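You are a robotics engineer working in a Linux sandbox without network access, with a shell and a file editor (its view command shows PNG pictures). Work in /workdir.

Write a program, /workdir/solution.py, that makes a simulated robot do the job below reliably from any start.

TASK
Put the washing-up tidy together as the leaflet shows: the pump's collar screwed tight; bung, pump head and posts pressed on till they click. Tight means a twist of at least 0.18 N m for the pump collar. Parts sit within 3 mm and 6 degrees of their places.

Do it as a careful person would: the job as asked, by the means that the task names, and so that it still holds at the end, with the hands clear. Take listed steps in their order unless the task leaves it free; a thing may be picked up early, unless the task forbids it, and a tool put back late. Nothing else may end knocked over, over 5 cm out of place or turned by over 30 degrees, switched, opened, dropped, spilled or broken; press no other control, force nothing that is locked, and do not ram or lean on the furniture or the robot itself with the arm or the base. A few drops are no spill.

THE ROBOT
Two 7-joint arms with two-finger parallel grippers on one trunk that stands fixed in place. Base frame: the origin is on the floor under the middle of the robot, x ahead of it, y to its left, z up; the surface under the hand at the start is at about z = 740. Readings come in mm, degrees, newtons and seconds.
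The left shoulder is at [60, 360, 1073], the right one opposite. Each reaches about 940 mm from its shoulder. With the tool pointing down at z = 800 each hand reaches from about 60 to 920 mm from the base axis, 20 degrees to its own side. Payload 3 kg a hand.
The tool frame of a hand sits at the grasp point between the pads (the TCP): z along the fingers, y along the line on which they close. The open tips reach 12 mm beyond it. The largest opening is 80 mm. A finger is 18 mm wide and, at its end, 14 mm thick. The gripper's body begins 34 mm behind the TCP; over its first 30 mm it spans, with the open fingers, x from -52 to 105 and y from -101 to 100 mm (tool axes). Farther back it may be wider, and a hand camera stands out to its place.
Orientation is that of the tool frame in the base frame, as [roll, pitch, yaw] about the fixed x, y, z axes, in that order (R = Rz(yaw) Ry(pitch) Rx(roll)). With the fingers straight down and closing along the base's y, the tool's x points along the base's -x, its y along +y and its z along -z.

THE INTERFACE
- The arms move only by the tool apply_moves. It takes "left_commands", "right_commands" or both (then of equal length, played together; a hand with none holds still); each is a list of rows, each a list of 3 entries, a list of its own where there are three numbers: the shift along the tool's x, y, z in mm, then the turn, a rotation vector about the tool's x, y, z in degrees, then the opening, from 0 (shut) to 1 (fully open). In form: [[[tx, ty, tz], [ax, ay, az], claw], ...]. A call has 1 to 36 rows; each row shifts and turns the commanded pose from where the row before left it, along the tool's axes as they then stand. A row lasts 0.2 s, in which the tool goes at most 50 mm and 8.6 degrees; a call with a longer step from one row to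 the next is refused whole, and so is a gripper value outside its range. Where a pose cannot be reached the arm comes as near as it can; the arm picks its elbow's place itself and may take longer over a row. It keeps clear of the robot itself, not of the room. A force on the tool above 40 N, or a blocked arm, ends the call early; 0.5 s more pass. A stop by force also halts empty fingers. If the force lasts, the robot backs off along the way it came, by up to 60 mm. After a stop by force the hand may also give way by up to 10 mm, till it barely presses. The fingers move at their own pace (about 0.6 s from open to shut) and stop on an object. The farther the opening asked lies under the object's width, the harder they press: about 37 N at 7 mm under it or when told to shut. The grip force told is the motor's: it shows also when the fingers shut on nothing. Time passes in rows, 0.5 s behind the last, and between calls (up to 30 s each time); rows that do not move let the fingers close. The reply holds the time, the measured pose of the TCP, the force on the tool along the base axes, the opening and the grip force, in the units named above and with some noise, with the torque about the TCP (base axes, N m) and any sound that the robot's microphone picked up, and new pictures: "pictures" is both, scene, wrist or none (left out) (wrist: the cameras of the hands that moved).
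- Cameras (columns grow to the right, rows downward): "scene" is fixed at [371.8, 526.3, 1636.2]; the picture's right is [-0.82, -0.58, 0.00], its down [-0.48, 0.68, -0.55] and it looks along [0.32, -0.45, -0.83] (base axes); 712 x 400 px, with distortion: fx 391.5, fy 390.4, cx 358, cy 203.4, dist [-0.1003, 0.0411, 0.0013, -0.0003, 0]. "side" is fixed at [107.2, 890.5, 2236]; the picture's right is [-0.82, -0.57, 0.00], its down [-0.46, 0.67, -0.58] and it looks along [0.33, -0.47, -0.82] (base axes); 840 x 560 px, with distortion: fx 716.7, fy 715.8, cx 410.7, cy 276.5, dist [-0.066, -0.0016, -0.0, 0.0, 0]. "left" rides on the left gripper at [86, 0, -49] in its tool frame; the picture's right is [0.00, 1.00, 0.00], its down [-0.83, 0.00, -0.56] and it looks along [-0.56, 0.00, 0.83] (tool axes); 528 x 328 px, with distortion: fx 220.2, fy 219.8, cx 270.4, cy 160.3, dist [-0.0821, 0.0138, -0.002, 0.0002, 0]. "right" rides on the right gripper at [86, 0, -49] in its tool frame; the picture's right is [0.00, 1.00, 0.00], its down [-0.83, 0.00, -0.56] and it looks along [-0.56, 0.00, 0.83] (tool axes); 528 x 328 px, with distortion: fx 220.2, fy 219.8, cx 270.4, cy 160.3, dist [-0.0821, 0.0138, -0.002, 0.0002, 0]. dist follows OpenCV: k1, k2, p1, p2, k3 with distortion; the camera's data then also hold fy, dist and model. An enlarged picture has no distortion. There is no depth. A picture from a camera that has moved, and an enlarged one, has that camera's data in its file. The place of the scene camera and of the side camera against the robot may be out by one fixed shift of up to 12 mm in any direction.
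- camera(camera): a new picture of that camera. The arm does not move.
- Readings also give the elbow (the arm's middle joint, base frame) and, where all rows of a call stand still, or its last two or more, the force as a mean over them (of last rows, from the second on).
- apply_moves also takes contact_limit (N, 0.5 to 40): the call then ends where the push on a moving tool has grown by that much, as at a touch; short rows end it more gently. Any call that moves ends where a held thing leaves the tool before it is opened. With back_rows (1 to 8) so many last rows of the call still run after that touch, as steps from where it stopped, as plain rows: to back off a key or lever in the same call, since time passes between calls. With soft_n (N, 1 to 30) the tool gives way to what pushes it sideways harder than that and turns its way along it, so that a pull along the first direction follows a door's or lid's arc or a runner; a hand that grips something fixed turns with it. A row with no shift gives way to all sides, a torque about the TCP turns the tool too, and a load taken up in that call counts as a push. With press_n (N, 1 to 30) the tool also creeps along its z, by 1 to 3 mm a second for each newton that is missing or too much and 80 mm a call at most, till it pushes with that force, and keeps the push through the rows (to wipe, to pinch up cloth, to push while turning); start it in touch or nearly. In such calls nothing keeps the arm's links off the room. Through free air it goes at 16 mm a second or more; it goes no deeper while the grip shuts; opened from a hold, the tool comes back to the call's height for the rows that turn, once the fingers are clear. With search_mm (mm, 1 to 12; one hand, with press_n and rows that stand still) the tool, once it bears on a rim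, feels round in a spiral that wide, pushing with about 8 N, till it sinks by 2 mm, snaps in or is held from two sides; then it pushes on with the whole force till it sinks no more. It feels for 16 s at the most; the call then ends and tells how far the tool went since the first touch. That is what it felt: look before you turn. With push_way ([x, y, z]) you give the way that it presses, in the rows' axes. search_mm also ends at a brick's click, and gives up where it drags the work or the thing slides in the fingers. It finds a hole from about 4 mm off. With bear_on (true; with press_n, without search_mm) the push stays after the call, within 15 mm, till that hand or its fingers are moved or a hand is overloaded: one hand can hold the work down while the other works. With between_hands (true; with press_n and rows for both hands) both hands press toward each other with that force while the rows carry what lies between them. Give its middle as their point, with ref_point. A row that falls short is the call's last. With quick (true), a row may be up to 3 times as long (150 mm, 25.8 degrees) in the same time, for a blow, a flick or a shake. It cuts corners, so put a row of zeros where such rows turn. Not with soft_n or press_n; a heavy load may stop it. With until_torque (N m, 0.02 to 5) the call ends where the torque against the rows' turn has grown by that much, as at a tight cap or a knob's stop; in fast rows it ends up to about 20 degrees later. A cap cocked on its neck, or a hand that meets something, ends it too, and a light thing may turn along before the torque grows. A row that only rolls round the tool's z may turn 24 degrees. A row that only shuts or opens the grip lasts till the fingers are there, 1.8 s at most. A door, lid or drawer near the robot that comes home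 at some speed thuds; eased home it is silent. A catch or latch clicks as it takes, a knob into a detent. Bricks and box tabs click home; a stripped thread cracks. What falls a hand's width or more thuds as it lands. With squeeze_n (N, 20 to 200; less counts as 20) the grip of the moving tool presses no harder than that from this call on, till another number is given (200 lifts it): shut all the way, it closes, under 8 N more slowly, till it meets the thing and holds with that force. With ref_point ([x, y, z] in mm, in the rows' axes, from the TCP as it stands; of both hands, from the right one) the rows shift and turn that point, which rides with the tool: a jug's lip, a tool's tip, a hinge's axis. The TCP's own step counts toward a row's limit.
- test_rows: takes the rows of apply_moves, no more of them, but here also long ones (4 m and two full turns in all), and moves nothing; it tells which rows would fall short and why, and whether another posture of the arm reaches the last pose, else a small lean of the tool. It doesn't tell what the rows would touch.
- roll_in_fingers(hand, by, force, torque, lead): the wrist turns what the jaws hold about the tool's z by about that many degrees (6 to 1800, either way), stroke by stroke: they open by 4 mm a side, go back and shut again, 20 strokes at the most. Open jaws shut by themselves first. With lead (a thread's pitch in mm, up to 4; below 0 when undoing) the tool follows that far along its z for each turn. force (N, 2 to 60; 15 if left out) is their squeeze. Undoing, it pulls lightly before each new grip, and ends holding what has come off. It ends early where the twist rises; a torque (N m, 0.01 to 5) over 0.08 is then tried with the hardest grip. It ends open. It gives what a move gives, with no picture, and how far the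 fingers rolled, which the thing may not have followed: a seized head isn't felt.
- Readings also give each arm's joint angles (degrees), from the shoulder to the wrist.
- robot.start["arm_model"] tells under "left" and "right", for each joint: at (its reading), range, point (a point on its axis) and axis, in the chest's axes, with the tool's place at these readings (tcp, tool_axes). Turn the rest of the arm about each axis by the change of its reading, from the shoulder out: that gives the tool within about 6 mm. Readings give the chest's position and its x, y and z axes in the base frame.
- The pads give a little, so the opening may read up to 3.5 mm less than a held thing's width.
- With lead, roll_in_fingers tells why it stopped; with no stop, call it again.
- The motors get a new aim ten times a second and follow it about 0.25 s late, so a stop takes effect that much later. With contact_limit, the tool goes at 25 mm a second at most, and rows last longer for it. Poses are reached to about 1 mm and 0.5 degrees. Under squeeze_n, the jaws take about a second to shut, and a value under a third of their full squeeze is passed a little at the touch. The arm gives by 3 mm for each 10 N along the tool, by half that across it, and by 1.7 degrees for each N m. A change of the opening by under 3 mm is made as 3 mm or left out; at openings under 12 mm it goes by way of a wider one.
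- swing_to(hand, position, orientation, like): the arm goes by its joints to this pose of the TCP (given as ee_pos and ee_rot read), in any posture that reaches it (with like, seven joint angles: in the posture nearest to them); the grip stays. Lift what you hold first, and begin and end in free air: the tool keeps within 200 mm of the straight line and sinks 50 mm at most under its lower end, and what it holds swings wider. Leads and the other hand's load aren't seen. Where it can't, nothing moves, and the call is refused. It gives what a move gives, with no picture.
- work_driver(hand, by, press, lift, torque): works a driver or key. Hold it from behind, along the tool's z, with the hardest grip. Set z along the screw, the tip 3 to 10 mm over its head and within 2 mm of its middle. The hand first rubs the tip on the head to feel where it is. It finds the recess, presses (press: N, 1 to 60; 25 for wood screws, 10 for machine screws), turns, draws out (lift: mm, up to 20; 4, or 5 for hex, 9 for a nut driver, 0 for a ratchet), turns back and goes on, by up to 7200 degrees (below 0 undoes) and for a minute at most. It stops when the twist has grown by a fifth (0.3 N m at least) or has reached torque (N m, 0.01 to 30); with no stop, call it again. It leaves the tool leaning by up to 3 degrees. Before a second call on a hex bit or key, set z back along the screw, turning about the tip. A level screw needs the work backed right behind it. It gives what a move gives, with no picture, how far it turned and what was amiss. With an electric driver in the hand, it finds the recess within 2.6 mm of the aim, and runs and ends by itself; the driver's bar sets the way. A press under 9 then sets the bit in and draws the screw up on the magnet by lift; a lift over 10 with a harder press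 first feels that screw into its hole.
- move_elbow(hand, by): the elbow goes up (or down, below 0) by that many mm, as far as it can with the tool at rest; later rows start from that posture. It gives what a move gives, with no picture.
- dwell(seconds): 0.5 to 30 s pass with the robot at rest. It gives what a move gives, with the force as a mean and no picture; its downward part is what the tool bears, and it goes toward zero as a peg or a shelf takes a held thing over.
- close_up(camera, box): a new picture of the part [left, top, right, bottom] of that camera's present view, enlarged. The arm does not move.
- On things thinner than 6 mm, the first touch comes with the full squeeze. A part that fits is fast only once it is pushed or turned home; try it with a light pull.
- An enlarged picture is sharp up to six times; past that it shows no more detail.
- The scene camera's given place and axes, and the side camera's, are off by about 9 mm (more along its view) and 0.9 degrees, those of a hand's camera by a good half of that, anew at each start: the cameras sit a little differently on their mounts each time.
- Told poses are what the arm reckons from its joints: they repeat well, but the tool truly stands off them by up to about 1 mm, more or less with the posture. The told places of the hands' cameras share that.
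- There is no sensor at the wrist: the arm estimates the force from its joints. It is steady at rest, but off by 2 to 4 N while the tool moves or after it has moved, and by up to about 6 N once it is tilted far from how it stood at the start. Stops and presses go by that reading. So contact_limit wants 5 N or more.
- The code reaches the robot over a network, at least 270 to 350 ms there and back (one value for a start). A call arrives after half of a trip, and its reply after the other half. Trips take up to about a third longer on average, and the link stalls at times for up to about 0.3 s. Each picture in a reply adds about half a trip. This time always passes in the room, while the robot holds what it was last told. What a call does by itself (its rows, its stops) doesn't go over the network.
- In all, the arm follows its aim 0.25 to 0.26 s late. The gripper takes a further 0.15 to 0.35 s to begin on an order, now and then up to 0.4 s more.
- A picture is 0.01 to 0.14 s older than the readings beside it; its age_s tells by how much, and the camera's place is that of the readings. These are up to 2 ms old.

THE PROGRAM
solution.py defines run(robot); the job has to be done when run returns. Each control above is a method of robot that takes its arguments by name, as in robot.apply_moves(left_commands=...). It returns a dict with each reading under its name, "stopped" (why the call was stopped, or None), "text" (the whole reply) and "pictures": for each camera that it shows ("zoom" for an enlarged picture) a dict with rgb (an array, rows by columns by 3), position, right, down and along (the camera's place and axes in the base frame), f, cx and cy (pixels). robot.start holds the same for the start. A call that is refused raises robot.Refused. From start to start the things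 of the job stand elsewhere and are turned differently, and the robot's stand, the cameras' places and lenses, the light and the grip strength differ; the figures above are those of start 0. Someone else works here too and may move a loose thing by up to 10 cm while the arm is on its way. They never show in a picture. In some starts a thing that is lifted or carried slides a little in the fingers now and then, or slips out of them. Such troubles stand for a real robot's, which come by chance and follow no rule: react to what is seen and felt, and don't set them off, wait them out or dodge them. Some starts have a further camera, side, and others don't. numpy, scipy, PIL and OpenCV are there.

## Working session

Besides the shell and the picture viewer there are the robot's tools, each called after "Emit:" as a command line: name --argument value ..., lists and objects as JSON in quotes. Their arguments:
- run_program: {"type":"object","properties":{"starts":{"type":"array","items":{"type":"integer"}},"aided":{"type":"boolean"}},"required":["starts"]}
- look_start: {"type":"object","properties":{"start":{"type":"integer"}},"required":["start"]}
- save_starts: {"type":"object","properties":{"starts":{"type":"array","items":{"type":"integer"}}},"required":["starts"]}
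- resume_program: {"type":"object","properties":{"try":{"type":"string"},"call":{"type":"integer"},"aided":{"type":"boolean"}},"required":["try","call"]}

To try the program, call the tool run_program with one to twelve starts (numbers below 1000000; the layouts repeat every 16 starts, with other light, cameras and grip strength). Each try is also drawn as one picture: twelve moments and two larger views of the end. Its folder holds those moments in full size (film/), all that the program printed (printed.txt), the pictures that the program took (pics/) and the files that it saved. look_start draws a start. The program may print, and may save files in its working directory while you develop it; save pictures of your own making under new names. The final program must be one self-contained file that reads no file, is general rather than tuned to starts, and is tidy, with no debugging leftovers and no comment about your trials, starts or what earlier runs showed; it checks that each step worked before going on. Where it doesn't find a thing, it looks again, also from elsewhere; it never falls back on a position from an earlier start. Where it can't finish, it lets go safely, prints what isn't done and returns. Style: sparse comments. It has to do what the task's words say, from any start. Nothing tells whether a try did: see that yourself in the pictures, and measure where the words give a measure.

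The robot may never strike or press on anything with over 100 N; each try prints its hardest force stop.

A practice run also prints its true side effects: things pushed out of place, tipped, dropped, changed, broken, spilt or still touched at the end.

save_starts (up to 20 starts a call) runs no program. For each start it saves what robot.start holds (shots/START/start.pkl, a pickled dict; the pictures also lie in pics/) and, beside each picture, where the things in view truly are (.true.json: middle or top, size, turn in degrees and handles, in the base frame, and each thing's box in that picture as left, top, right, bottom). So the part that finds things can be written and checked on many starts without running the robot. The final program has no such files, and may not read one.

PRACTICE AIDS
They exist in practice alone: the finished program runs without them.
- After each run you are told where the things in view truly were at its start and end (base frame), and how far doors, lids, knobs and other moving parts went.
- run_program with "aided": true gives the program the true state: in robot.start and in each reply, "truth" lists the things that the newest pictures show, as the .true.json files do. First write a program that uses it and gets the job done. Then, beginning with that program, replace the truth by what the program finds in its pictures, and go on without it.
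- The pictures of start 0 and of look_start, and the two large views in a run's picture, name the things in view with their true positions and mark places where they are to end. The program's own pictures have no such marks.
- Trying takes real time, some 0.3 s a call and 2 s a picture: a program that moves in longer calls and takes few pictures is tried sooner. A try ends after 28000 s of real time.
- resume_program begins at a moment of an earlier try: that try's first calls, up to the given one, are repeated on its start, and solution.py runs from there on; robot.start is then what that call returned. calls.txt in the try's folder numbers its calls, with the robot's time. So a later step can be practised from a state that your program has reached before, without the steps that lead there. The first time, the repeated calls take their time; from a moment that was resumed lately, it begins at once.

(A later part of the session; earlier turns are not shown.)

```bash
cd /workdir && cat src/e_arm.py src/f_plan.py
```

```text
# ---------------------------------------------------------------- moving an arm

class Trouble(Exception):
    """A step did not go as planned; the message says how."""


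def dot(a, b):
    return (a * b).sum(-1, keepdims=True)


class Arm:
    """Keeps the commanded pose (aim), the measured one (at) and what the hand holds."""

    def __init__(self, robot, name):
        self.robot, self.name, self.side = robot, name, 1 if name == "left" else -1
        self.shoulder = np.add(robot.start["chest position"], robot.start["arm_model"][name]["point"][0])
        self.lens, self.load, self.held, self.dropped, self.heard = Lens(), None, None, None, ""
        self.read(robot.start)
        self.aim, self.opening = self.at, min(80, self.width)

    def read(self, reply):
        R = Rotation.from_euler("xyz", reply[f"{self.name}_ee_rot"], degrees=True).as_matrix()
        self.at, self.width = pose(R, reply[f"{self.name}_ee_pos"]), reply[f"{self.name}_grip_width"]
        self.twist, self.stopped = reply[f"{self.name}_wrist_torque"][2], reply.get("stopped") or ""
        self.heard += str(reply.get("heard") or "")

    def posture(self, T):
        """For tool poses, with the elbow up: wrist, elbow, the wrist's bend, its swing aside, and the hand's roll."""
        z, flange = T[..., :3, 2], T[..., :3, 3] - 207 * T[..., :3, 2]
        wrist = flange - 88 * unit((flange - self.shoulder) * [1, 1, 0])
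        for _ in range(4):
            stretch = np.linalg.norm(wrist - self.shoulder, axis=-1, keepdims=True)
            along, left = unit(wrist - self.shoulder), unit(np.cross(UP, wrist - self.shoulder))
            cos = np.clip((326.6 ** 2 + stretch ** 2 - 392.8 ** 2) / (2 * 326.6 * stretch), -1, 1)
            elbow = self.shoulder + 326.6 * (cos * along + np.sqrt(1 - cos ** 2) * np.cross(along, left))
            forearm = 0.978 * unit(wrist - elbow) + 0.21 * np.cross(left, unit(wrist - elbow))
            square = forearm - dot(forearm, z) * z
            sense = np.where(dot(square, np.cross(z, left)) < 0, -1, 1)
            out = unit(square) * sense
            wrist = flange - 88 * out
        bend = sense * np.arccos(np.clip(dot(forearm, z), -1, 1))
        swing = np.arccos(np.clip(dot(np.cross(out, z), left), -1, 1))
        roll = self.side * np.arctan2(dot(np.cross(out, T[..., :3, 0]), z), -dot(out, T[..., :3, 0]))
        bend, swing, roll = np.degrees([bend, swing, roll])[..., 0]
        return wrist, elbow, bend, swing, wrap(roll + 45) - 45

    def strain(self, T):
        """A cost for holding the tool at these poses, infinite out of reach."""
        wrist, _, bend, swing, roll = self.posture(T)
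        stretch = np.linalg.norm(wrist - self.shoulder, axis=-1)
        tilt = np.degrees(np.arccos(np.clip(-T[..., 2, 2], -1, 1)))
        excess = [(stretch - 660) / 18, (330 - stretch) / 30, (30 - bend) / 14, (swing - 45) / 18,
                  (abs(roll + 45) - 70) / 35, tilt / 22, (-60 - self.side * T[..., 1, 3]) / 80]
        able = (stretch < 718) & (stretch > 240) & (bend > -20) & (bend < 150) & (abs(roll + 45) < 155) & (tilt < 65)
        return np.where(able, (np.maximum(excess, 0) ** 2).sum(0), np.inf)

    def bodies(self, T, opening):
        wrist, elbow = self.posture(T)[:2]
        return [(fingers(round(opening)), T), (PALM, T), (FOREARM, pose(aligning(UP, elbow - wrist), wrist))]

    def coordinates(self, T):
        """Place, tilt and a yaw that is unwrapped as the last joint goes."""
        tilt = aligning(-UP, T[:3, 2])
        near = heading(T[:3, 3] - self.shoulder) + self.side * self.posture(T)[4]
        return np.r_[T[:3, 3], rotvec(tilt)[:2], near + wrap(heading(tilt.T @ -T[:3, 0]) - near)]

    @staticmethod
    def placed(c):
        return pose(rotation([c[3], c[4], 0]), c[:3]) @ turn("z", c[5]) @ DOWN

    def leg(self, a, b, pace):
        """Poses, one a row, that ease from coordinates a to b."""
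        degrees = np.linalg.norm(b[3:5] - a[3:5]) + abs(b[5] - a[5])
        rows = max(np.linalg.norm(b[:3] - a[:3]) / pace, degrees / 7.5)
        if rows < 0.002:
            return []
        speeds = np.r_[0.3, 0.65, np.ones(int(np.ceil(rows)) - 1), 0.65, 0.3] if rows > 0.3 else np.ones(1)
        return [self.placed(a + (b - a) * f) for f in np.cumsum(speeds) / speeds.sum()]

    def rows(self, poses):
        steps = [unstep(inv(a) @ b).tolist() for a, b in zip([self.aim, *poses], poses)]
        return {f"{self.name}_commands": [[d[:3], d[3:], self.opening / 80] for d in steps]}

    def play(self, poses, **options):
        """Runs the poses, one a row; returns whether all were run."""
        for first in range(0, len(poses), 36):
            some = poses[first:first + 36]
            self.read(self.robot.apply_moves(**self.rows(some), pictures="none", **options))
            if self.stopped:
                way = unit(some[-1][:3, 3] - self.aim[:3, 3])
                along = shift(*way * (way @ (self.at - self.aim)[:3, 3])) @ self.aim
                self.aim = along if "contact_limit" in options and gap(along, self.at)[0] < 5 else self.at
                if "left the tool" in self.stopped and self.load is not None:
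                    self.load.pose = self.at @ self.held
                    self.dropped, self.load = self.load, None
                    raise Trouble(f"the {self.dropped.kind.name} slipped out of the fingers")
                return False
            self.aim = some[-1]
        return True

    def able(self, route):
        """Whether the robot says that it can follow a route of coordinates."""
        count = max(1, 34 // (len(route) - 1))
        poses = [self.placed(a + (b - a) * (k + 1) / count) for a, b in zip(route, route[1:]) for k in range(count)][-36:]
        return "every row is in reach" in self.robot.test_rows(**self.rows(poses))["text"]

    def follow(self, route, pace=None):
        """Goes through free air along a route of coordinates."""
        pace = pace or (30 if self.load else 45)
        if not self.play([T for a, b in zip(route, route[1:]) for T in self.leg(a, b, pace)]):
            raise Trouble(f"the {self.name} arm was stopped: {self.stopped}")
        error = unstep(inv(self.aim) @ self.at)
        far = np.linalg.norm(error[:3]) > 3 or np.linalg.norm(error[3:]) > 2
        self.aim = self.aim @ step(error * (1 if far else 0.3))
        if far:
            raise Trouble(f"the {self.name} arm fell short of its aim")

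    def line(self, T, pace=None):
        a, b = self.coordinates(self.aim), self.coordinates(T)
        b[5] = a[5] + wrap(b[5] - a[5])
        self.follow([a, b], pace)

    def trim(self, T):
        """Takes out what is left of the error between the tool and a pose close by."""
        for _ in range(4):
            distance, degrees = gap(self.at, T)
            if distance < 0.25 and degrees < 0.15:
                break
            self.play([self.aim @ inv(self.at) @ T])

    def feel(self, vector, force, pace=4.0):
        """Shifts the tool until it meets this force; returns whether it did."""
        count = int(np.ceil(np.linalg.norm(vector) / pace))
        return not self.play([shift(*np.multiply(vector, (k + 1) / count)) @ self.aim for k in range(count)],
                             contact_limit=force)

    def grip(self, opening):
        self.opening = min(80, opening)
        self.play([self.aim] * 2)

    def look(self, points, screens=()):
        """An enlarged picture of the hand's camera that holds the points."""
        q = apply(inv(self.at @ MOUNT @ step(self.lens.offset)), points)
        xy = np.clip(q[:, :2] / np.maximum(q[:, 2:], 1), -1.5, 1.5)
        r2 = dot(xy, xy)
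        size = np.array([528, 328])
        uv = np.clip(size / 2 + 220 * xy * (1 - 0.08 * r2 + 0.014 * r2 * r2), 0, size)
        half = size / 2 * np.clip(((uv.max(0) - uv.min(0) + 20) / size).max(), 1 / 6, 1)
        middle = np.clip((uv.max(0) + uv.min(0)) / 2, half, size - half)
        return self.close_up([*middle - half, *middle + half], screens)

    def close_up(self, box, screens=()):
        picture = self.robot.close_up(camera=self.name, box=[float(v) for v in box])["pictures"]["zoom"]
        return View(picture, self.lens, [(fingers(round(self.width)), self.at), *screens])


# ---------------------------------------------------------------- planning

STANDOFF = 70
Move = collections.namedtuple("Move", "cost arm width take put")


def clearance(shape, T, cloud, far=30.0):
    near = cloud[((cloud - apply(T, shape.middle)) ** 2).sum(1) < (shape.reach + far) ** 2]
    near = apply(inv(T), near)
    near = near[((near > shape.corners.min(0) - far) & (near < shape.corners.max(0) + far)).all(1)]
    return min(far, shape.distance(near).min()) if len(near) else far


def lowest(shape, T):
    return (T[..., 2, :3] @ shape.corners.T).min(-1) + T[..., 2, 3]


def opening_for(width):
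    return min(80, round(width + 14))


class Planner:
    def __init__(self, bench, arms):
        self.bench, self.arms, self.banned = bench, arms, []

    def route(self, arm, goal):
        """Coordinates that lead up, over and down, no higher than need be."""
        a, b = arm.coordinates(arm.aim), arm.coordinates(goal)
        cloud = self.bench.cloud(arm.load)

        def clear(c):
            T = arm.placed(c)
            bodies = arm.bodies(T, max(arm.opening, arm.width))
            bodies += [(arm.load.kind.shape, T @ arm.held)] if arm.load else []
            return all(lowest(*body) > self.bench.ground(c[:3]) + 15 and clearance(*body, cloud) > 17 for body in bodies)

        way = np.linspace(a, b, 2 + int(np.linalg.norm((b - a) * [1, 1, 0.5, 3, 3, 2]) / 22))
        for c in way:
            while not clear(c):
                c[2] += 10
                if c[2] > 1350:
                    raise Trouble("there is no clear way for the hand")
        # The route is a string drawn taut over these heights.
        heights = maximum_filter1d(way[:, 2] - np.linspace(a[2], b[2], len(way)), 3) + np.linspace(a[2], b[2], len(way))
        route, k = [a, np.r_[a[:2], heights[0], a[3:]]], 0
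        while k < len(way) - 1:
            slopes = (heights[k + 1:] - heights[k]) / np.arange(1, len(way) - k)
            k += 1 + np.flatnonzero(slopes > slopes.max() - 0.3)[-1]
            route.append(np.r_[way[k, :2], heights[k], way[k, 3:]])
        return route + [b]

    def crowding(self, arm, T, opening, cloud):
        """A cost for how near the hand comes to things at a grip and on its ways in and out."""
        ways = [T @ shift(z=-d) for d in (0, 10, 25, 45, STANDOFF)]
        ways += [shift(z=d) @ P for P, rises in ((T, (15, 45, 90)), (ways[-1], (40, 100))) for d in rises]
        least = np.full(3, 30.0)
        for P in ways:
            least = np.minimum(least, [clearance(*body, cloud) for body in arm.bodies(P, opening)])
            if (least < [0.8, 3.5, 8]).any():
                return np.inf
        return (np.maximum(([5, 18, 28] - least) / [2.5, 6, 8], 0) ** 2).sum()

    def strains(self, arm, tools, opening):
        ground = self.bench.ground(tools[..., :3, 3])
        above = ((lowest(fingers(opening), tools) > ground + 0.9) & (lowest(PALM, tools) > ground + 3.5)
                 & (arm.posture(tools)[0][..., 2] > ground + 95))
        strains = np.where(above, arm.strain(tools), np.inf)
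        for banned, T in self.banned:
            if banned is arm:
                strains[np.abs(tools - T)[..., :3, :].max(-2) @ [1, 1, 1, 0.004] < 0.15] = np.inf
        return strains

    def best(self, arm, tools, opening, cloud, limit=np.inf):
        """The cheapest of some tool poses and its cost, if that is under the limit."""
        strains, found = self.strains(arm, tools, opening), None
        for k in np.argsort(strains):
            if strains[k] >= limit:
                break
            cost = strains[k] + self.crowding(arm, tools[k], opening, cloud)
            if cost < limit:
                limit, found = cost, tools[k]
        return (limit, found) if found is not None else (np.inf, None)

    def move(self, thing, start, goals, limit=np.inf):
        """The cheapest way to take a thing at the start pose and put it at one of the goals, or None."""
        kind, options, found = thing.kind, [], None
        rest = self.bench.cloud(thing)
        cloud = np.vstack([rest, apply(start, kind.shape.skin(4))])
        for arm, (grip, width, cost) in itertools.product(self.arms, kind.grips):
            takes, opening = start @ kind.twins @ grip, opening_for(width)
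            first = cost + self.strains(arm, takes, opening).min()
            if first < limit:
                puts = (np.array(goals)[:, None] @ kind.twins @ grip).reshape(-1, 4, 4)
                options.append((first, self.strains(arm, puts, opening).min(), cost, arm, width, takes, puts))
        for first, second, cost, arm, width, takes, puts in sorted(options, key=lambda option: option[0] + option[1]):
            if first + second >= limit:
                break
            more, take = self.best(arm, takes, opening_for(width), cloud, limit - second - cost)
            if take is not None:
                most, put = self.best(arm, puts, opening_for(width), rest, limit - more - cost)
                if put is not None:
                    limit = cost + more + most
                    found = Move(limit, arm, width, take, put @ inv(take) @ start)
        return found

    def room(self, but, above=0):
        """A function for the distance from table points to the nearest thing that stands higher than above."""
        cloud = self.bench.cloud(but)
        points = np.vstack([cloud[cloud[:, 2] > TABLE + above, :2], self.bench.brink[:0 if above else None], [[0, 0]]])
        tree = cKDTree(np.unique(np.round(points / 5), axis=0) * 5)
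        return lambda places: tree.query(places[..., :2], distance_upper_bound=200)[0].clip(0, 200)

    def spots(self, thing, count=4):
        """Free places on the table, well apart, the roomiest first."""
        grid = np.mgrid[450:780:15, -330:400:15].reshape(2, -1).T.astype(float)
        room, tall = self.room(thing)(grid), self.room(thing, 40)(grid)
        cost = (np.maximum([(thing.kind.shape.reach + 80 - room) / 20, (170 - tall) / 40], 0) ** 2).sum(0)
        cost += (((grid - [560, 0]) / [120, 300]) ** 2).sum(1) + 100 * (room < thing.kind.shape.reach + 10)
        found = []
        for place in grid[np.argsort(cost)[:np.count_nonzero(cost < 100)]]:
            if len(found) < count and all(np.linalg.norm(place - other) > 130 for other in found):
                found.append(place)
        return found

    def laid(self, thing, rests):
        """Poses in which a thing could be set down on the table."""
        kind = thing.kind
        return [shift(*spot, TABLE) @ turn("z", yaw) @ kind.rests[rest] for spot in self.spots(thing) for rest in rests
                for yaw in range(0, 360 if rest else max(30, 360 // kind.fold), 30)]

    def promise(self, thing, poses, goal):
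        """For each pose, a bound on the cost of taking the thing from there to its goal."""
        kind, bounds = thing.kind, np.full(len(poses), np.inf)
        for arm, (grip, width, cost) in itertools.product(self.arms, kind.grips):
            cost += self.strains(arm, goal @ kind.twins @ grip, opening_for(width)).min()
            if cost < np.inf:
                takes = np.array(poses)[:, None] @ kind.twins @ grip
                bounds = np.minimum(bounds, cost + self.strains(arm, takes, opening_for(width)).min(1))
        return bounds

    def fitting(self, thing, goal):
        """The next move toward a goal, and whether it ends there; otherwise it sets the thing down to be taken anew."""
        direct = self.move(thing, thing.pose, [goal])
        if direct and direct.cost < 16:
            return direct, True
        limit, found = direct.cost - 4 if direct else np.inf, None
        poses = self.laid(thing, thing.kind.steady)
        bounds = self.promise(thing, poses, goal)
        for k in np.argsort(bounds)[:40]:
            if bounds[k] >= limit:
                break
            first = self.move(thing, thing.pose, [poses[k]], 2 * (limit - bounds[k]))
            second = first and self.move(thing, poses[k], [goal], limit - first.cost / 2)
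            if second:
                limit, found = first.cost / 2 + second.cost, first
        if not (found or direct):
            better = [T for T in poses if T[2, 2] > thing.pose[2, 2] + 0.5]
            found = self.move(thing, thing.pose, better or [T for T in poses if T[2, 2] > thing.pose[2, 2] - 0.3] or poses)
        if not (found or direct):
            raise Trouble(f"the {thing.kind.name} lies where neither hand can take it")
        return (found, False) if found else (direct, True)

    def base_places(self, base):
        """Poses of the base from which both hands can work at ease, the best first, with their costs."""
        poses = np.array([base.pose] + [shift(x, y, TABLE) @ turn("z", yaw) for x in range(490, 680, 20)
                                        for y in range(-120, 170, 20) for yaw in range(0, 360, 15)])

        def spots(*points):
            return (poses[:, None] @ np.array([[*p, 0, 1] for p in points])[..., None])[..., :3, 0]

        outline = spots(*itertools.product(np.linspace(-132, 132, 9), (-60, 0, 60)))
        room = self.room(base)(outline).min(1)
        tall = self.room(base, 45)(spots((WELL, ROW), (0, ROW), (RING, ROW))).min(1)
        excess = [(75 - room) / 22, (190 - tall) / 35, (430 - outline[..., 0].min(1)) / 25]
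        for arm, points in zip(self.arms, ([(WELL, ROW), (0, ROW)], [BOSS, (-BOSS[0], BOSS[1]), (RING, ROW)])):
            excess += list((np.linalg.norm((spots(*points) - arm.shoulder)[..., :2], axis=-1).T - 620) / 55)
        costs = (np.maximum(excess, 0) ** 2).sum(0) + 1000 * (room < 14)
        costs[0] -= 1.5
        return [(costs[k], poses[k], k == 0) for k in np.argsort(costs)]

    def viewpoints(self, arm, target, distance, slant, yaws=range(0, 360, 20)):
        """Tool poses from which the camera looks at a target, at a slant from straight down."""
        return np.array([shift(*target) @ turn("z", yaw) @ turn("y", -slant) @ DOWN @ shift(z=-distance) @ ACROSS
                         @ inv(MOUNT) for yaw in yaws])
```

```bash
cd /workdir && head -c 29000 src/g_job.py
```

```text
# ---------------------------------------------------------------- the job

# A part's pose on the base, how far above it the part meets a rim, and whether it clicks.
Seat = collections.namedtuple("Seat", "name place entry clicks")
LEAFLET_STEPS = (
    Seat("bung", shift(0, ROW, 13.5), 7.2, True),
    Seat("flask", shift(WELL, ROW, FLOOR), 22, False),
    Seat("tube", shift(WELL, ROW, FLOOR + 14), 82, False),
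    Seat("collar", shift(WELL, ROW, FLOOR + 94), 40, False),
    Seat("head", shift(WELL, ROW, FLOOR + 120), 13, True),
    Seat("divider", shift(-SLOT, ROW, FLOOR), 24, False),
    Seat("divider", shift(SLOT, ROW, FLOOR), 24, False),
    Seat("cup", shift(RING, ROW, FLOOR), 11, False),
    Seat("post", shift(-BOSS[0], BOSS[1], 14.5), 12, True),
    Seat("post", shift(*BOSS, 14.5), 12, True),
    Seat("bar", shift(0, BOSS[1], 163), 14.5, False))
HOSTS = {"tube": ("flask", 96), "collar": ("flask", 96), "head": ("tube", 120)}
THREAD, TWIST = 9.0, 0.3
POKES = [(0, 0)] + [(r * np.cos(a), r * np.sin(a)) for r, n in ((1.1, 4), (2.2, 8)) for a in np.arange(n) * 2 * np.pi / n]


def widened(points, margin):
    return np.vstack([points + margin * np.array(d) for d in itertools.product((-1, 1), (-1, 1), (0,))])


def around(shape, T, margin):
    return widened(apply(T, shape.corners), margin)


class Job:
    def __init__(self, robot):
        self.robot, self.bench = robot, Bench()
        self.arms = [Arm(robot, "left"), Arm(robot, "right")]
        self.planner = Planner(self.bench, self.arms)
        self.base, self.fitted, self.done = None, {}, set()
        self.lost, self.waiting = [], None

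    # ------------------------------------------------------------ getting about

    def travel(self, arm, T):
        for other in self.arms:
            if other is not arm:
                self.park(other)
        self.go(arm, T)

    def go(self, arm, T):
        route = self.planner.route(arm, T)
        if not arm.able(route):
            self.planner.banned.append((arm, T))
            raise Trouble(f"the {arm.name} arm cannot get to {np.round(T[:3, 3])}")
        arm.follow(route)

    def park(self, arm):
        if arm.side * arm.aim[1, 3] < 380 or arm.aim[2, 3] < 1060 or arm.aim[0, 3] > 560:
            self.go(arm, shift(470, 480 * arm.side, 1100) @ DOWN)

    def watch(self, target, distance, slant, yaws=range(0, 360, 20), arms=None):
        """Brings a free hand's camera to look at a point; returns that arm."""
        cloud, found = self.bench.cloud(), []
        for arm, extra in itertools.product(arms or [arm for arm in self.arms if not arm.load], (0, 15)):
            tools = self.planner.viewpoints(arm, target, distance + 4 * extra, slant + extra, yaws)
            cost, T = self.planner.best(arm, tools, 80, cloud)
            found += [(cost + extra / 3, arm, T)] if T is not None else []
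        if not found:
            raise Trouble(f"no camera can look at {np.round(target)}")
        _, arm, T = min(found, key=lambda one: one[0])
        arm.opening = 80
        self.travel(arm, T)
        return arm

    # ------------------------------------------------------------ finding things

    def sweep(self):
        """Pictures of the whole table, from three places with each hand."""
        views = []
        for arm in self.arms:
            arm.opening, own = 80, []
            for x, y, pitch in ((530, 100, -19), (680, 270, -20), (530, 400, -19)):
                self.travel(arm, shift(x, y * arm.side, 1105) @ turn("y", -pitch) @ DOWN)
                own += [arm.close_up([u, v, u + 284, v + 176]) for u in (0, 244) for v in (0, 152)]
            if arm.lens.wood is None:
                learn_wood(own)
            views += own
        return Scan(views, (280, -640), (1080, 740))

    def calibrate(self, guess, distances, doubt):
        """Looks at the base from several sides with each hand, to learn how the cameras sit."""
        views = []
        for arm, yaw, distance in itertools.product(self.arms, (-70, 0, 70), distances):
            yaws = heading(guess[:3, 3] - arm.shoulder) + yaw + np.array([-10, 0, 10])
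            with contextlib.suppress(Trouble):
                self.watch(guess[:3, 3], distance, 25, yaws, [arm])
                views.append(arm.look(around(BASE, guess, 15)))
        return calibrate(views, guess, doubt * np.array([1, 1, 0.7, 0.09, 0.09, 0.2]))

    def recalibrate(self):
        """Near and far views at the place of work tell a camera's shift from its turn."""
        self.free_hands()
        found = self.calibrate(self.base.pose, [175, 300], 5)
        if found is None:
            self.seek(self.base)
            raise Trouble("the cameras do not agree on the base")
        self.base.pose = found

    def survey(self):
        """Finds everything that is not yet fitted."""
        self.free_hands()
        scan = self.sweep()
        if not self.bench.surveyed:
            guess = self.bench.search(scan, KINDS["base"], [0])[1]
            found = None if guess is None else self.calibrate(guess, [320], 14)
            if found is None:
                raise Trouble("the base was not found")
            self.base, self.bench.surveyed = Thing(KINDS["base"], found), True
            scan = Scan(scan.views, (280, -640), (1080, 740))
        else:
            self.relocate(self.base, scan)
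        self.bench.things = [self.base, *self.fitted.values()]
        self.bench.brink = scan.low + scan.CELL * (np.argwhere(scan.layer("white", 0) > 0.8) - scan.BORDER)
        guess = scan.leaflet()
        T, edges, _ = self.bench.refit(showing(scan.views, LEAFLET, guess), KINDS["leaflet"], guess, 20)
        self.bench.things.append(Thing(KINDS["leaflet"], T if edges > 0.5 else guess))
        for kind in list(KINDS.values())[2:]:
            for _ in range(2 if kind.name in ("divider", "post") else 1)[len(self.bench.named(kind.name)):]:
                usual = [0, 1] if kind.name == "bung" else [0]
                worth, T = self.bench.search(scan, kind, usual)
                if worth < 0.85 and len(kind.rests) > 1:
                    T = self.bench.search(scan, kind, range(len(kind.rests)))[1]
                if T is not None:
                    self.bench.things.append(Thing(kind, T))

    def relocate(self, thing, scan):
        worth, T = self.bench.search(scan, thing.kind, range(len(thing.kind.rests)), thing)
        if T is not None:
            thing.pose = T
        return T is not None

    def seek(self, thing):
        """Looks for a thing near where it last was, and failing that over the whole table."""
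        centre, views = np.r_[thing.middle[:2], TABLE], []
        reach = 135 + thing.kind.shape.reach
        self.bench.things.remove(thing)
        try:
            arms = None
            for yaws in (range(-70, -10, 10), range(20, 80, 10)):
                with contextlib.suppress(Trouble):
                    arms = [self.watch(centre, 2 * reach + 50, 20, yaws, arms)]
                    views.append(arms[0].look(widened(centre, 0.8 * reach)))
            found = views and self.relocate(thing, Scan(views, centre[:2] - reach, centre[:2] + reach))
        finally:
            self.bench.things.append(thing)
        if not found:
            self.survey()

    def sight(self, view, thing, reach):
        """Corrects a loose or fitted thing's place from one picture; returns whether the picture shows it."""
        T, edges, colour = self.bench.refit([view], thing.kind, thing.pose, reach, thing)
        if edges > 0.5 and colour > 0.15:
            thing.pose = T
        return edges > 0.5 and colour > 0.15

    # ------------------------------------------------------------ taking and putting

    def pick(self, thing, move):
        arm, planned = move.arm, thing.pose
        arm.opening = opening_for(move.width)
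        try:
            self.travel(arm, move.take @ shift(z=-STANDOFF))
        except Trouble:
            self.planner.banned.append((arm, move.take))
            raise
        if not self.sight(arm.look(around(thing.kind.shape, planned, 12)), thing, 7):
            self.seek(thing)
            raise Trouble(f"the {thing.kind.name} was not where it had been seen")
        take = thing.kind.nearest(thing.pose, planned) @ inv(planned) @ move.take
        if self.planner.crowding(arm, take, arm.opening, self.bench.cloud()) == np.inf and gap(take, move.take)[0] > 2:
            raise Trouble(f"the {thing.kind.name} has to be taken another way")
        arm.line(take @ shift(z=-32))
        arm.trim(take @ shift(z=-32))
        arm.feel(32 * take[:3, 2], 9)
        if (take - arm.at)[:3, 3] @ take[:3, 2] < 3:
            arm.grip(0)
        if not -4 < arm.width - move.width < 4.5 or arm.opening:
            arm.grip(opening_for(move.width))
            arm.line(take @ shift(z=-STANDOFF))
            self.planner.banned.append((arm, move.take))
            self.seek(thing)
            raise Trouble(f"the hand missed the {thing.kind.name}")
        arm.load, arm.held = thing, shift(y=-(inv(arm.at) @ take)[1, 3]) @ inv(arm.at) @ thing.pose
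        arm.line(shift(z=22) @ arm.aim, 7)

    def bring(self, arm, goals, rise):
        """Carries the load over the easiest of some goals; returns that goal."""
        thing, width = arm.load, arm.width
        tools = (np.array(goals)[:, None] @ thing.kind.twins @ inv(arm.held)).reshape(-1, 4, 4)
        for _ in range(4):
            T = self.planner.best(arm, shift(z=1) @ tools, opening_for(width), self.bench.cloud(thing))[1]
            if T is None:
                break
            route = self.planner.route(arm, shift(z=rise - 1) @ T)
            if arm.able(route + [arm.coordinates(T)]):
                arm.follow(route)
                return shift(z=-1) @ T @ arm.held
            self.planner.banned.append((arm, T))
        raise Trouble(f"the {thing.kind.name} cannot be put down as it is held")

    def inspect(self, arm, points=np.zeros((0, 3))):
        """A picture of the load and some points; corrects how the load sits in the fingers."""
        shape = arm.load.kind.shape
        view = arm.look(np.vstack([around(shape, arm.at @ arm.held, 10), points]))
        others, before = self.bench.solids(arm.load), arm.at @ arm.held
        best, best_share = before, 0.45
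        for margin, doubt in ((0, [1.2, 0.6, 1.2, 0.5, 0.6, 1]), (0.04, [3, 1, 4, 1, 5, 2]), (0.08, [9, 2, 14, 2, 20, 3])):
            T = fit([view], shape, before, doubt, others, arm.at)
            share = view.match(shape, T, others)[0]
            if share > best_share + margin:
                best, best_share = T, share
        arm.held = inv(arm.at) @ (arm.load.kind.nearest(best, before) if arm.load.kind.fold == ROUND else best)
        arm.load.pose = arm.at @ arm.held
        return view

    def release(self, arm):
        if arm.load:
            arm.load.pose, arm.load = arm.at @ arm.held, None
        arm.grip(opening_for(arm.width))
        arm.line(arm.aim @ shift(z=-STANDOFF), 20)

    def set_down(self, arm, goals):
        thing = arm.load
        goal = self.bring(arm, goals, 24)
        self.inspect(arm)
        T = shift(z=12) @ thing.kind.nearest(goal, thing.pose) @ inv(arm.held)
        if lowest(fingers(round(arm.width)), T) > TABLE + 10:
            arm.line(T)
        arm.feel([0, 0, TABLE - 6 - lowest(thing.kind.shape, arm.aim @ arm.held)], 6.5, 2)
        self.release(arm)
        thing.pose = shift(z=TABLE - lowest(thing.kind.shape, thing.pose)) @ thing.pose
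        if not self.sight(arm.look(around(thing.kind.shape, thing.pose, 20)), thing, 14):
            self.seek(thing)

    def free_hands(self):
        """Sets down what a hand still holds, as it is held if no steady pose can be had."""
        for arm in self.arms:
            if arm.load:
                with contextlib.suppress(Trouble):
                    self.set_down(arm, self.planner.laid(arm.load, arm.load.kind.steady))
            if arm.load:
                T = pose((arm.at @ arm.held)[:3, :3], [0, 0, 0])
                T = shift(z=TABLE - lowest(arm.load.kind.shape, T)) @ T
                self.set_down(arm, [shift(*spot) @ turn("z", yaw) @ T for spot in self.planner.spots(arm.load)
                                    for yaw in range(0, 360, 45)])

    def centre_base(self):
        """Moves the base to where both hands can work on it, unless it stands there."""
        self.free_hands()
        for _, T, stays in self.planner.base_places(self.base)[:60]:
            move = None if stays else self.planner.move(self.base, self.base.pose, [T], 25)
            if move:
                self.pick(self.base, move)
                self.set_down(move.arm, [T])
            if move or stays:
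                return

    # ------------------------------------------------------------ fitting a part

    def goal(self, seat):
        T = self.base.pose @ seat.place
        if seat.name in HOSTS:
            host, height = HOSTS[seat.name]
            T[:2, 3] = apply(self.bench.named(host)[0].pose, [0, 0, height])[:2]
        return T

    def align(self, arm, seat, rise):
        """Looks at the load and its seat, and brings the one to a height right over the other."""
        mouth = shift(z=seat.entry) @ self.goal(seat)
        view = self.inspect(arm, apply(mouth, list(itertools.product((-45, 45), (-45, 45), (-20, 0)))))
        host = self.base
        if seat.name in HOSTS:
            host = self.bench.named(HOSTS[seat.name][0])[0]
        if not self.sight(view, host, 7 if host is self.base else 5):
            self.lost, self.waiting = [self.base], arm
            raise Trouble(f"the {host.kind.name} is not where it was")
        T = shift(z=rise) @ arm.load.kind.nearest(self.goal(seat), arm.load.pose) @ inv(arm.held)
        arm.line(shift(z=max(0, arm.aim[2, 3] - T[2, 3])) @ T, 10)
        arm.feel([0, 0, T[2, 3] - arm.aim[2, 3] - 0.01], 8)
        return T

    def insert(self, arm, seat):
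        """Lowers the load into its seat, feeling round for the way in where it meets a rim."""
        def left():
            return (arm.at @ arm.held)[2, 3] - self.goal(seat)[2, 3]

        self.bring(arm, [self.goal(seat)], seat.entry + 12)
        for k, poke in enumerate([(0, 0), *POKES]):
            if k in (0, 1, 6):
                T = self.align(arm, seat, seat.entry + 3)
            else:
                arm.line(shift(*poke) @ T, 10)
            arm.trim(shift(*poke) @ T)
            arm.feel([0, 0, -left() - 4], 11, 4 if seat.entry > 20 else 2)
            if left() < (seat.entry - 3 if seat.clicks else 2.5):
                return
            arm.line(shift(z=seat.entry + 3 - left()) @ arm.aim, 10)
        raise Trouble(f"the {seat.name} does not go into its place")

    def press(self, arm, travel, force):
        """Pushes straight down with a force; returns whether there was a click since the last time it was heard."""
        if not arm.feel([0, 0, -travel - 0.3 * force], force, 1.2):
            arm.line(shift(z=arm.at[2, 3] - arm.aim[2, 3]) @ arm.aim)
        return "snap" in arm.heard

    def handiest(self, tools, opening, thing):
        """The arm and the one of some tool poses with which a thing is best reached."""
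        cloud = self.bench.cloud(thing)
        _, T, arm = min(((*self.planner.best(arm, tools, opening, cloud), arm) for arm in self.arms), key=lambda one: one[0])
        if T is None:
            raise Trouble(f"no hand can reach the {thing.kind.name}")
        return arm, T.copy()

    def poke_home(self, thing):
        """Presses a part home with the shut fingertips; returns whether it clicked."""
        top = shift(*apply(thing.pose, [0, 0, thing.kind.shape.corners[:, 2].max()]) + (12.3 + 8) * UP)
        arm, T = self.handiest(top @ np.array([turn("z", yaw) for yaw in range(0, 360, 15)]) @ DOWN, 0, thing)
        arm.opening, arm.heard = 0, ""
        self.travel(arm, shift(z=12) @ T)
        arm.feel([0, 0, -24], 7)
        clicked = self.press(arm, 8, 33)
        arm.line(shift(z=STANDOFF) @ T)
        arm.grip(60)
        return clicked

    def height(self, index):
        """How far above its final place a picture shows a part, or None where it is not seen on its seat."""
        seat, thing = LEAFLET_STEPS[index], self.fitted[index]
        shape, others = thing.kind.shape, self.bench.solids(thing)
        goal = shift(z=-THREAD * (seat.name == "collar")) @ thing.kind.nearest(self.goal(seat), thing.pose)
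        start = shift(z=np.clip(thing.pose[2, 3] - goal[2, 3], 0, 12)) @ goal
        top = apply(start, [0, 0, shape.corners[:, 2].max()])
        arm = min(self.arms, key=lambda arm: np.linalg.norm(arm.at[:3, 3] - top))
        for yaws in (None, range(0, 180, 20), range(180, 360, 20)):
            if yaws:
                arm = self.watch(top, 170, 35, yaws)
            elif np.linalg.norm(arm.at[:3, 3] - top) > 130:
                continue
            view = arm.look(around(shape, start, 15))
            lean = 3 if seat.name == "divider" else 0.5
            T = hunt([view], shape, start, start, [1.2, 1.2, 9, lean, lean, 3], others)
            T = polish([view], shape, T, start, start, np.array([0.4, 0.4, 3, lean / 2, lean / 2, 2]), others)
            if view.match(shape, T, others)[0] > 0.45:
                thing.pose = T
                return T[2, 3] - goal[2, 3]
        return None

    def screw(self, index):
        """Turns the collar down its thread and tightens it."""
        collar, T = self.fitted[index], self.goal(LEAFLET_STEPS[index])
        seated = T[2, 3] - THREAD + 19
        T[:3, 3] = collar.pose[:3, 3] + 19 * UP
        arm, T = self.handiest(T @ collar.kind.twins @ DOWN, 56, collar)
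        arm.opening = 56
        self.travel(arm, shift(z=40) @ T)
        self.sight(arm.look(around(COLLAR, collar.pose, 15)), collar, 5)
        T[:2, 3] = collar.pose[:2, 3]
        for _ in range(6):
            arm.line(T)
            arm.trim(T)
            arm.read(self.robot.roll_in_fingers(hand=arm.name, by=360, force=15, torque=TWIST, lead=3))
            arm.aim, arm.opening = arm.at, 56
            T = shift(z=max(arm.at[2, 3], seated) - T[2, 3]) @ T
            if "twist" in arm.stopped:
                break
        arm.line(T)
        arm.trim(T)
        arm.grip(0)
        rest = arm.twist
        for _ in range(20):
            arm.play([arm.aim @ turn("z", 2)] * 3)
            if arm.twist - rest > TWIST:
                self.done.add(index)
                break
        collar.pose = shift(z=seated - 19 - collar.pose[2, 3]) @ collar.pose
        self.release(arm)

    def fetch(self, seat):
        """Takes up a part; returns the arm, or None where the part was set down again to be taken anew."""
        self.free_hands()
        loose = [thing for thing in self.bench.named(seat.name) if thing.base is None]
        if not loose:
            self.survey()
            raise Trouble(f"the {seat.name} was not found")
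        plans = []
        for thing in loose:
            with contextlib.suppress(Trouble):
                plans.append((thing, *self.planner.fitting(thing, self.goal(seat))))
        if not plans:
            self.lost += loose
            raise Trouble(f"the {seat.name} lies where neither hand can take it")
        thing, move, direct = min(plans, key=lambda plan: plan[1].cost + 20 * (not plan[2]))
        self.pick(thing, move)
        if direct:
            return move.arm
        self.set_down(move.arm, [move.put])
        return None

    def put(self, index):
        """Takes a part to its seat and lets go of it; returns whether it got there."""
        seat = LEAFLET_STEPS[index]
        arm, self.waiting = self.waiting, None
        if not (arm and arm.load):
            arm = self.fetch(seat)
        if not arm:
            return False
        thing, arm.heard = arm.load, ""
        self.insert(arm, seat)
        if seat.clicks and self.press(arm, 8, 28):
            self.done.add(index)
        self.release(arm)
        thing.attach(self.base)
        self.fitted[index] = thing
        return True

    def loosen(self, index):
        self.fitted.pop(index).attach(None)
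        self.done.discard(index)

    def secure(self, index):
        """Checks that a part that was let go is on its seat, and presses or screws it home."""
        seat, thing = LEAFLET_STEPS[index], self.fitted[index]
        height = self.height(index)
        if height is None:
            self.loosen(index)
            self.lost = [self.base, thing]
            raise Trouble(f"the {seat.name} is not seen in its place")
        if seat.name == "collar" and index not in self.done:
            self.screw(index)
            height = self.height(index)
        elif seat.clicks and index not in self.done:
            if self.poke_home(thing) or height < 1:
                self.done.add(index)
            height = self.height(index)
        elif height < 4:
            self.done.add(index)
        elif not seat.clicks:
            self.loosen(index)
        if index not in self.done or height is None or height >= 4:
            self.done.discard(index)
            raise Trouble(f"the {seat.name} is not home")

    def fit_part(self, index):
        if index not in self.fitted and not self.put(index):
            return False
        self.secure(index)
        return True

    def attempt(self, action, tries):
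        """Tries an action until it works, each time after looking for what went astray."""
        for _ in range(tries):
            try:
                while self.lost:
                    self.seek(self.lost.pop(0))
                if action() is not False:
                    return True
            except (Trouble, self.robot.Refused) as trouble:
                print(f"Trying again: {trouble}")
                self.lost += [arm.dropped for arm in self.arms if arm.dropped]
                for arm in self.arms:
                    arm.dropped = None
        return False

    def let_go(self):
        """Leaves both hands empty and clear of the work."""
        self.attempt(self.free_hands, 3)
        for arm in self.arms:
            with contextlib.suppress(Trouble, self.robot.Refused):
                if arm.load:
                    arm.feel([0, 0, TABLE - lowest(arm.load.kind.shape, arm.aim @ arm.held)], 7)
                    self.release(arm)
                self.park(arm)

    def run(self):
        if self.attempt(self.survey, 4):
            self.attempt(self.centre_base, 4)
            self.attempt(self.recalibrate, 2)
            for index in range(len(LEAFLET_STEPS)):
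                if not self.attempt(functools.partial(self.fit_part, index), 9):
                    break
        self.let_go()
        undone = [seat.name for index, seat in enumerate(LEAFLET_STEPS) if index not in self.done]
        print(f"Not done: {', '.join(undone)}." if undone else "The tidy is assembled.")


def run(robot):
    Job(robot).run()
```

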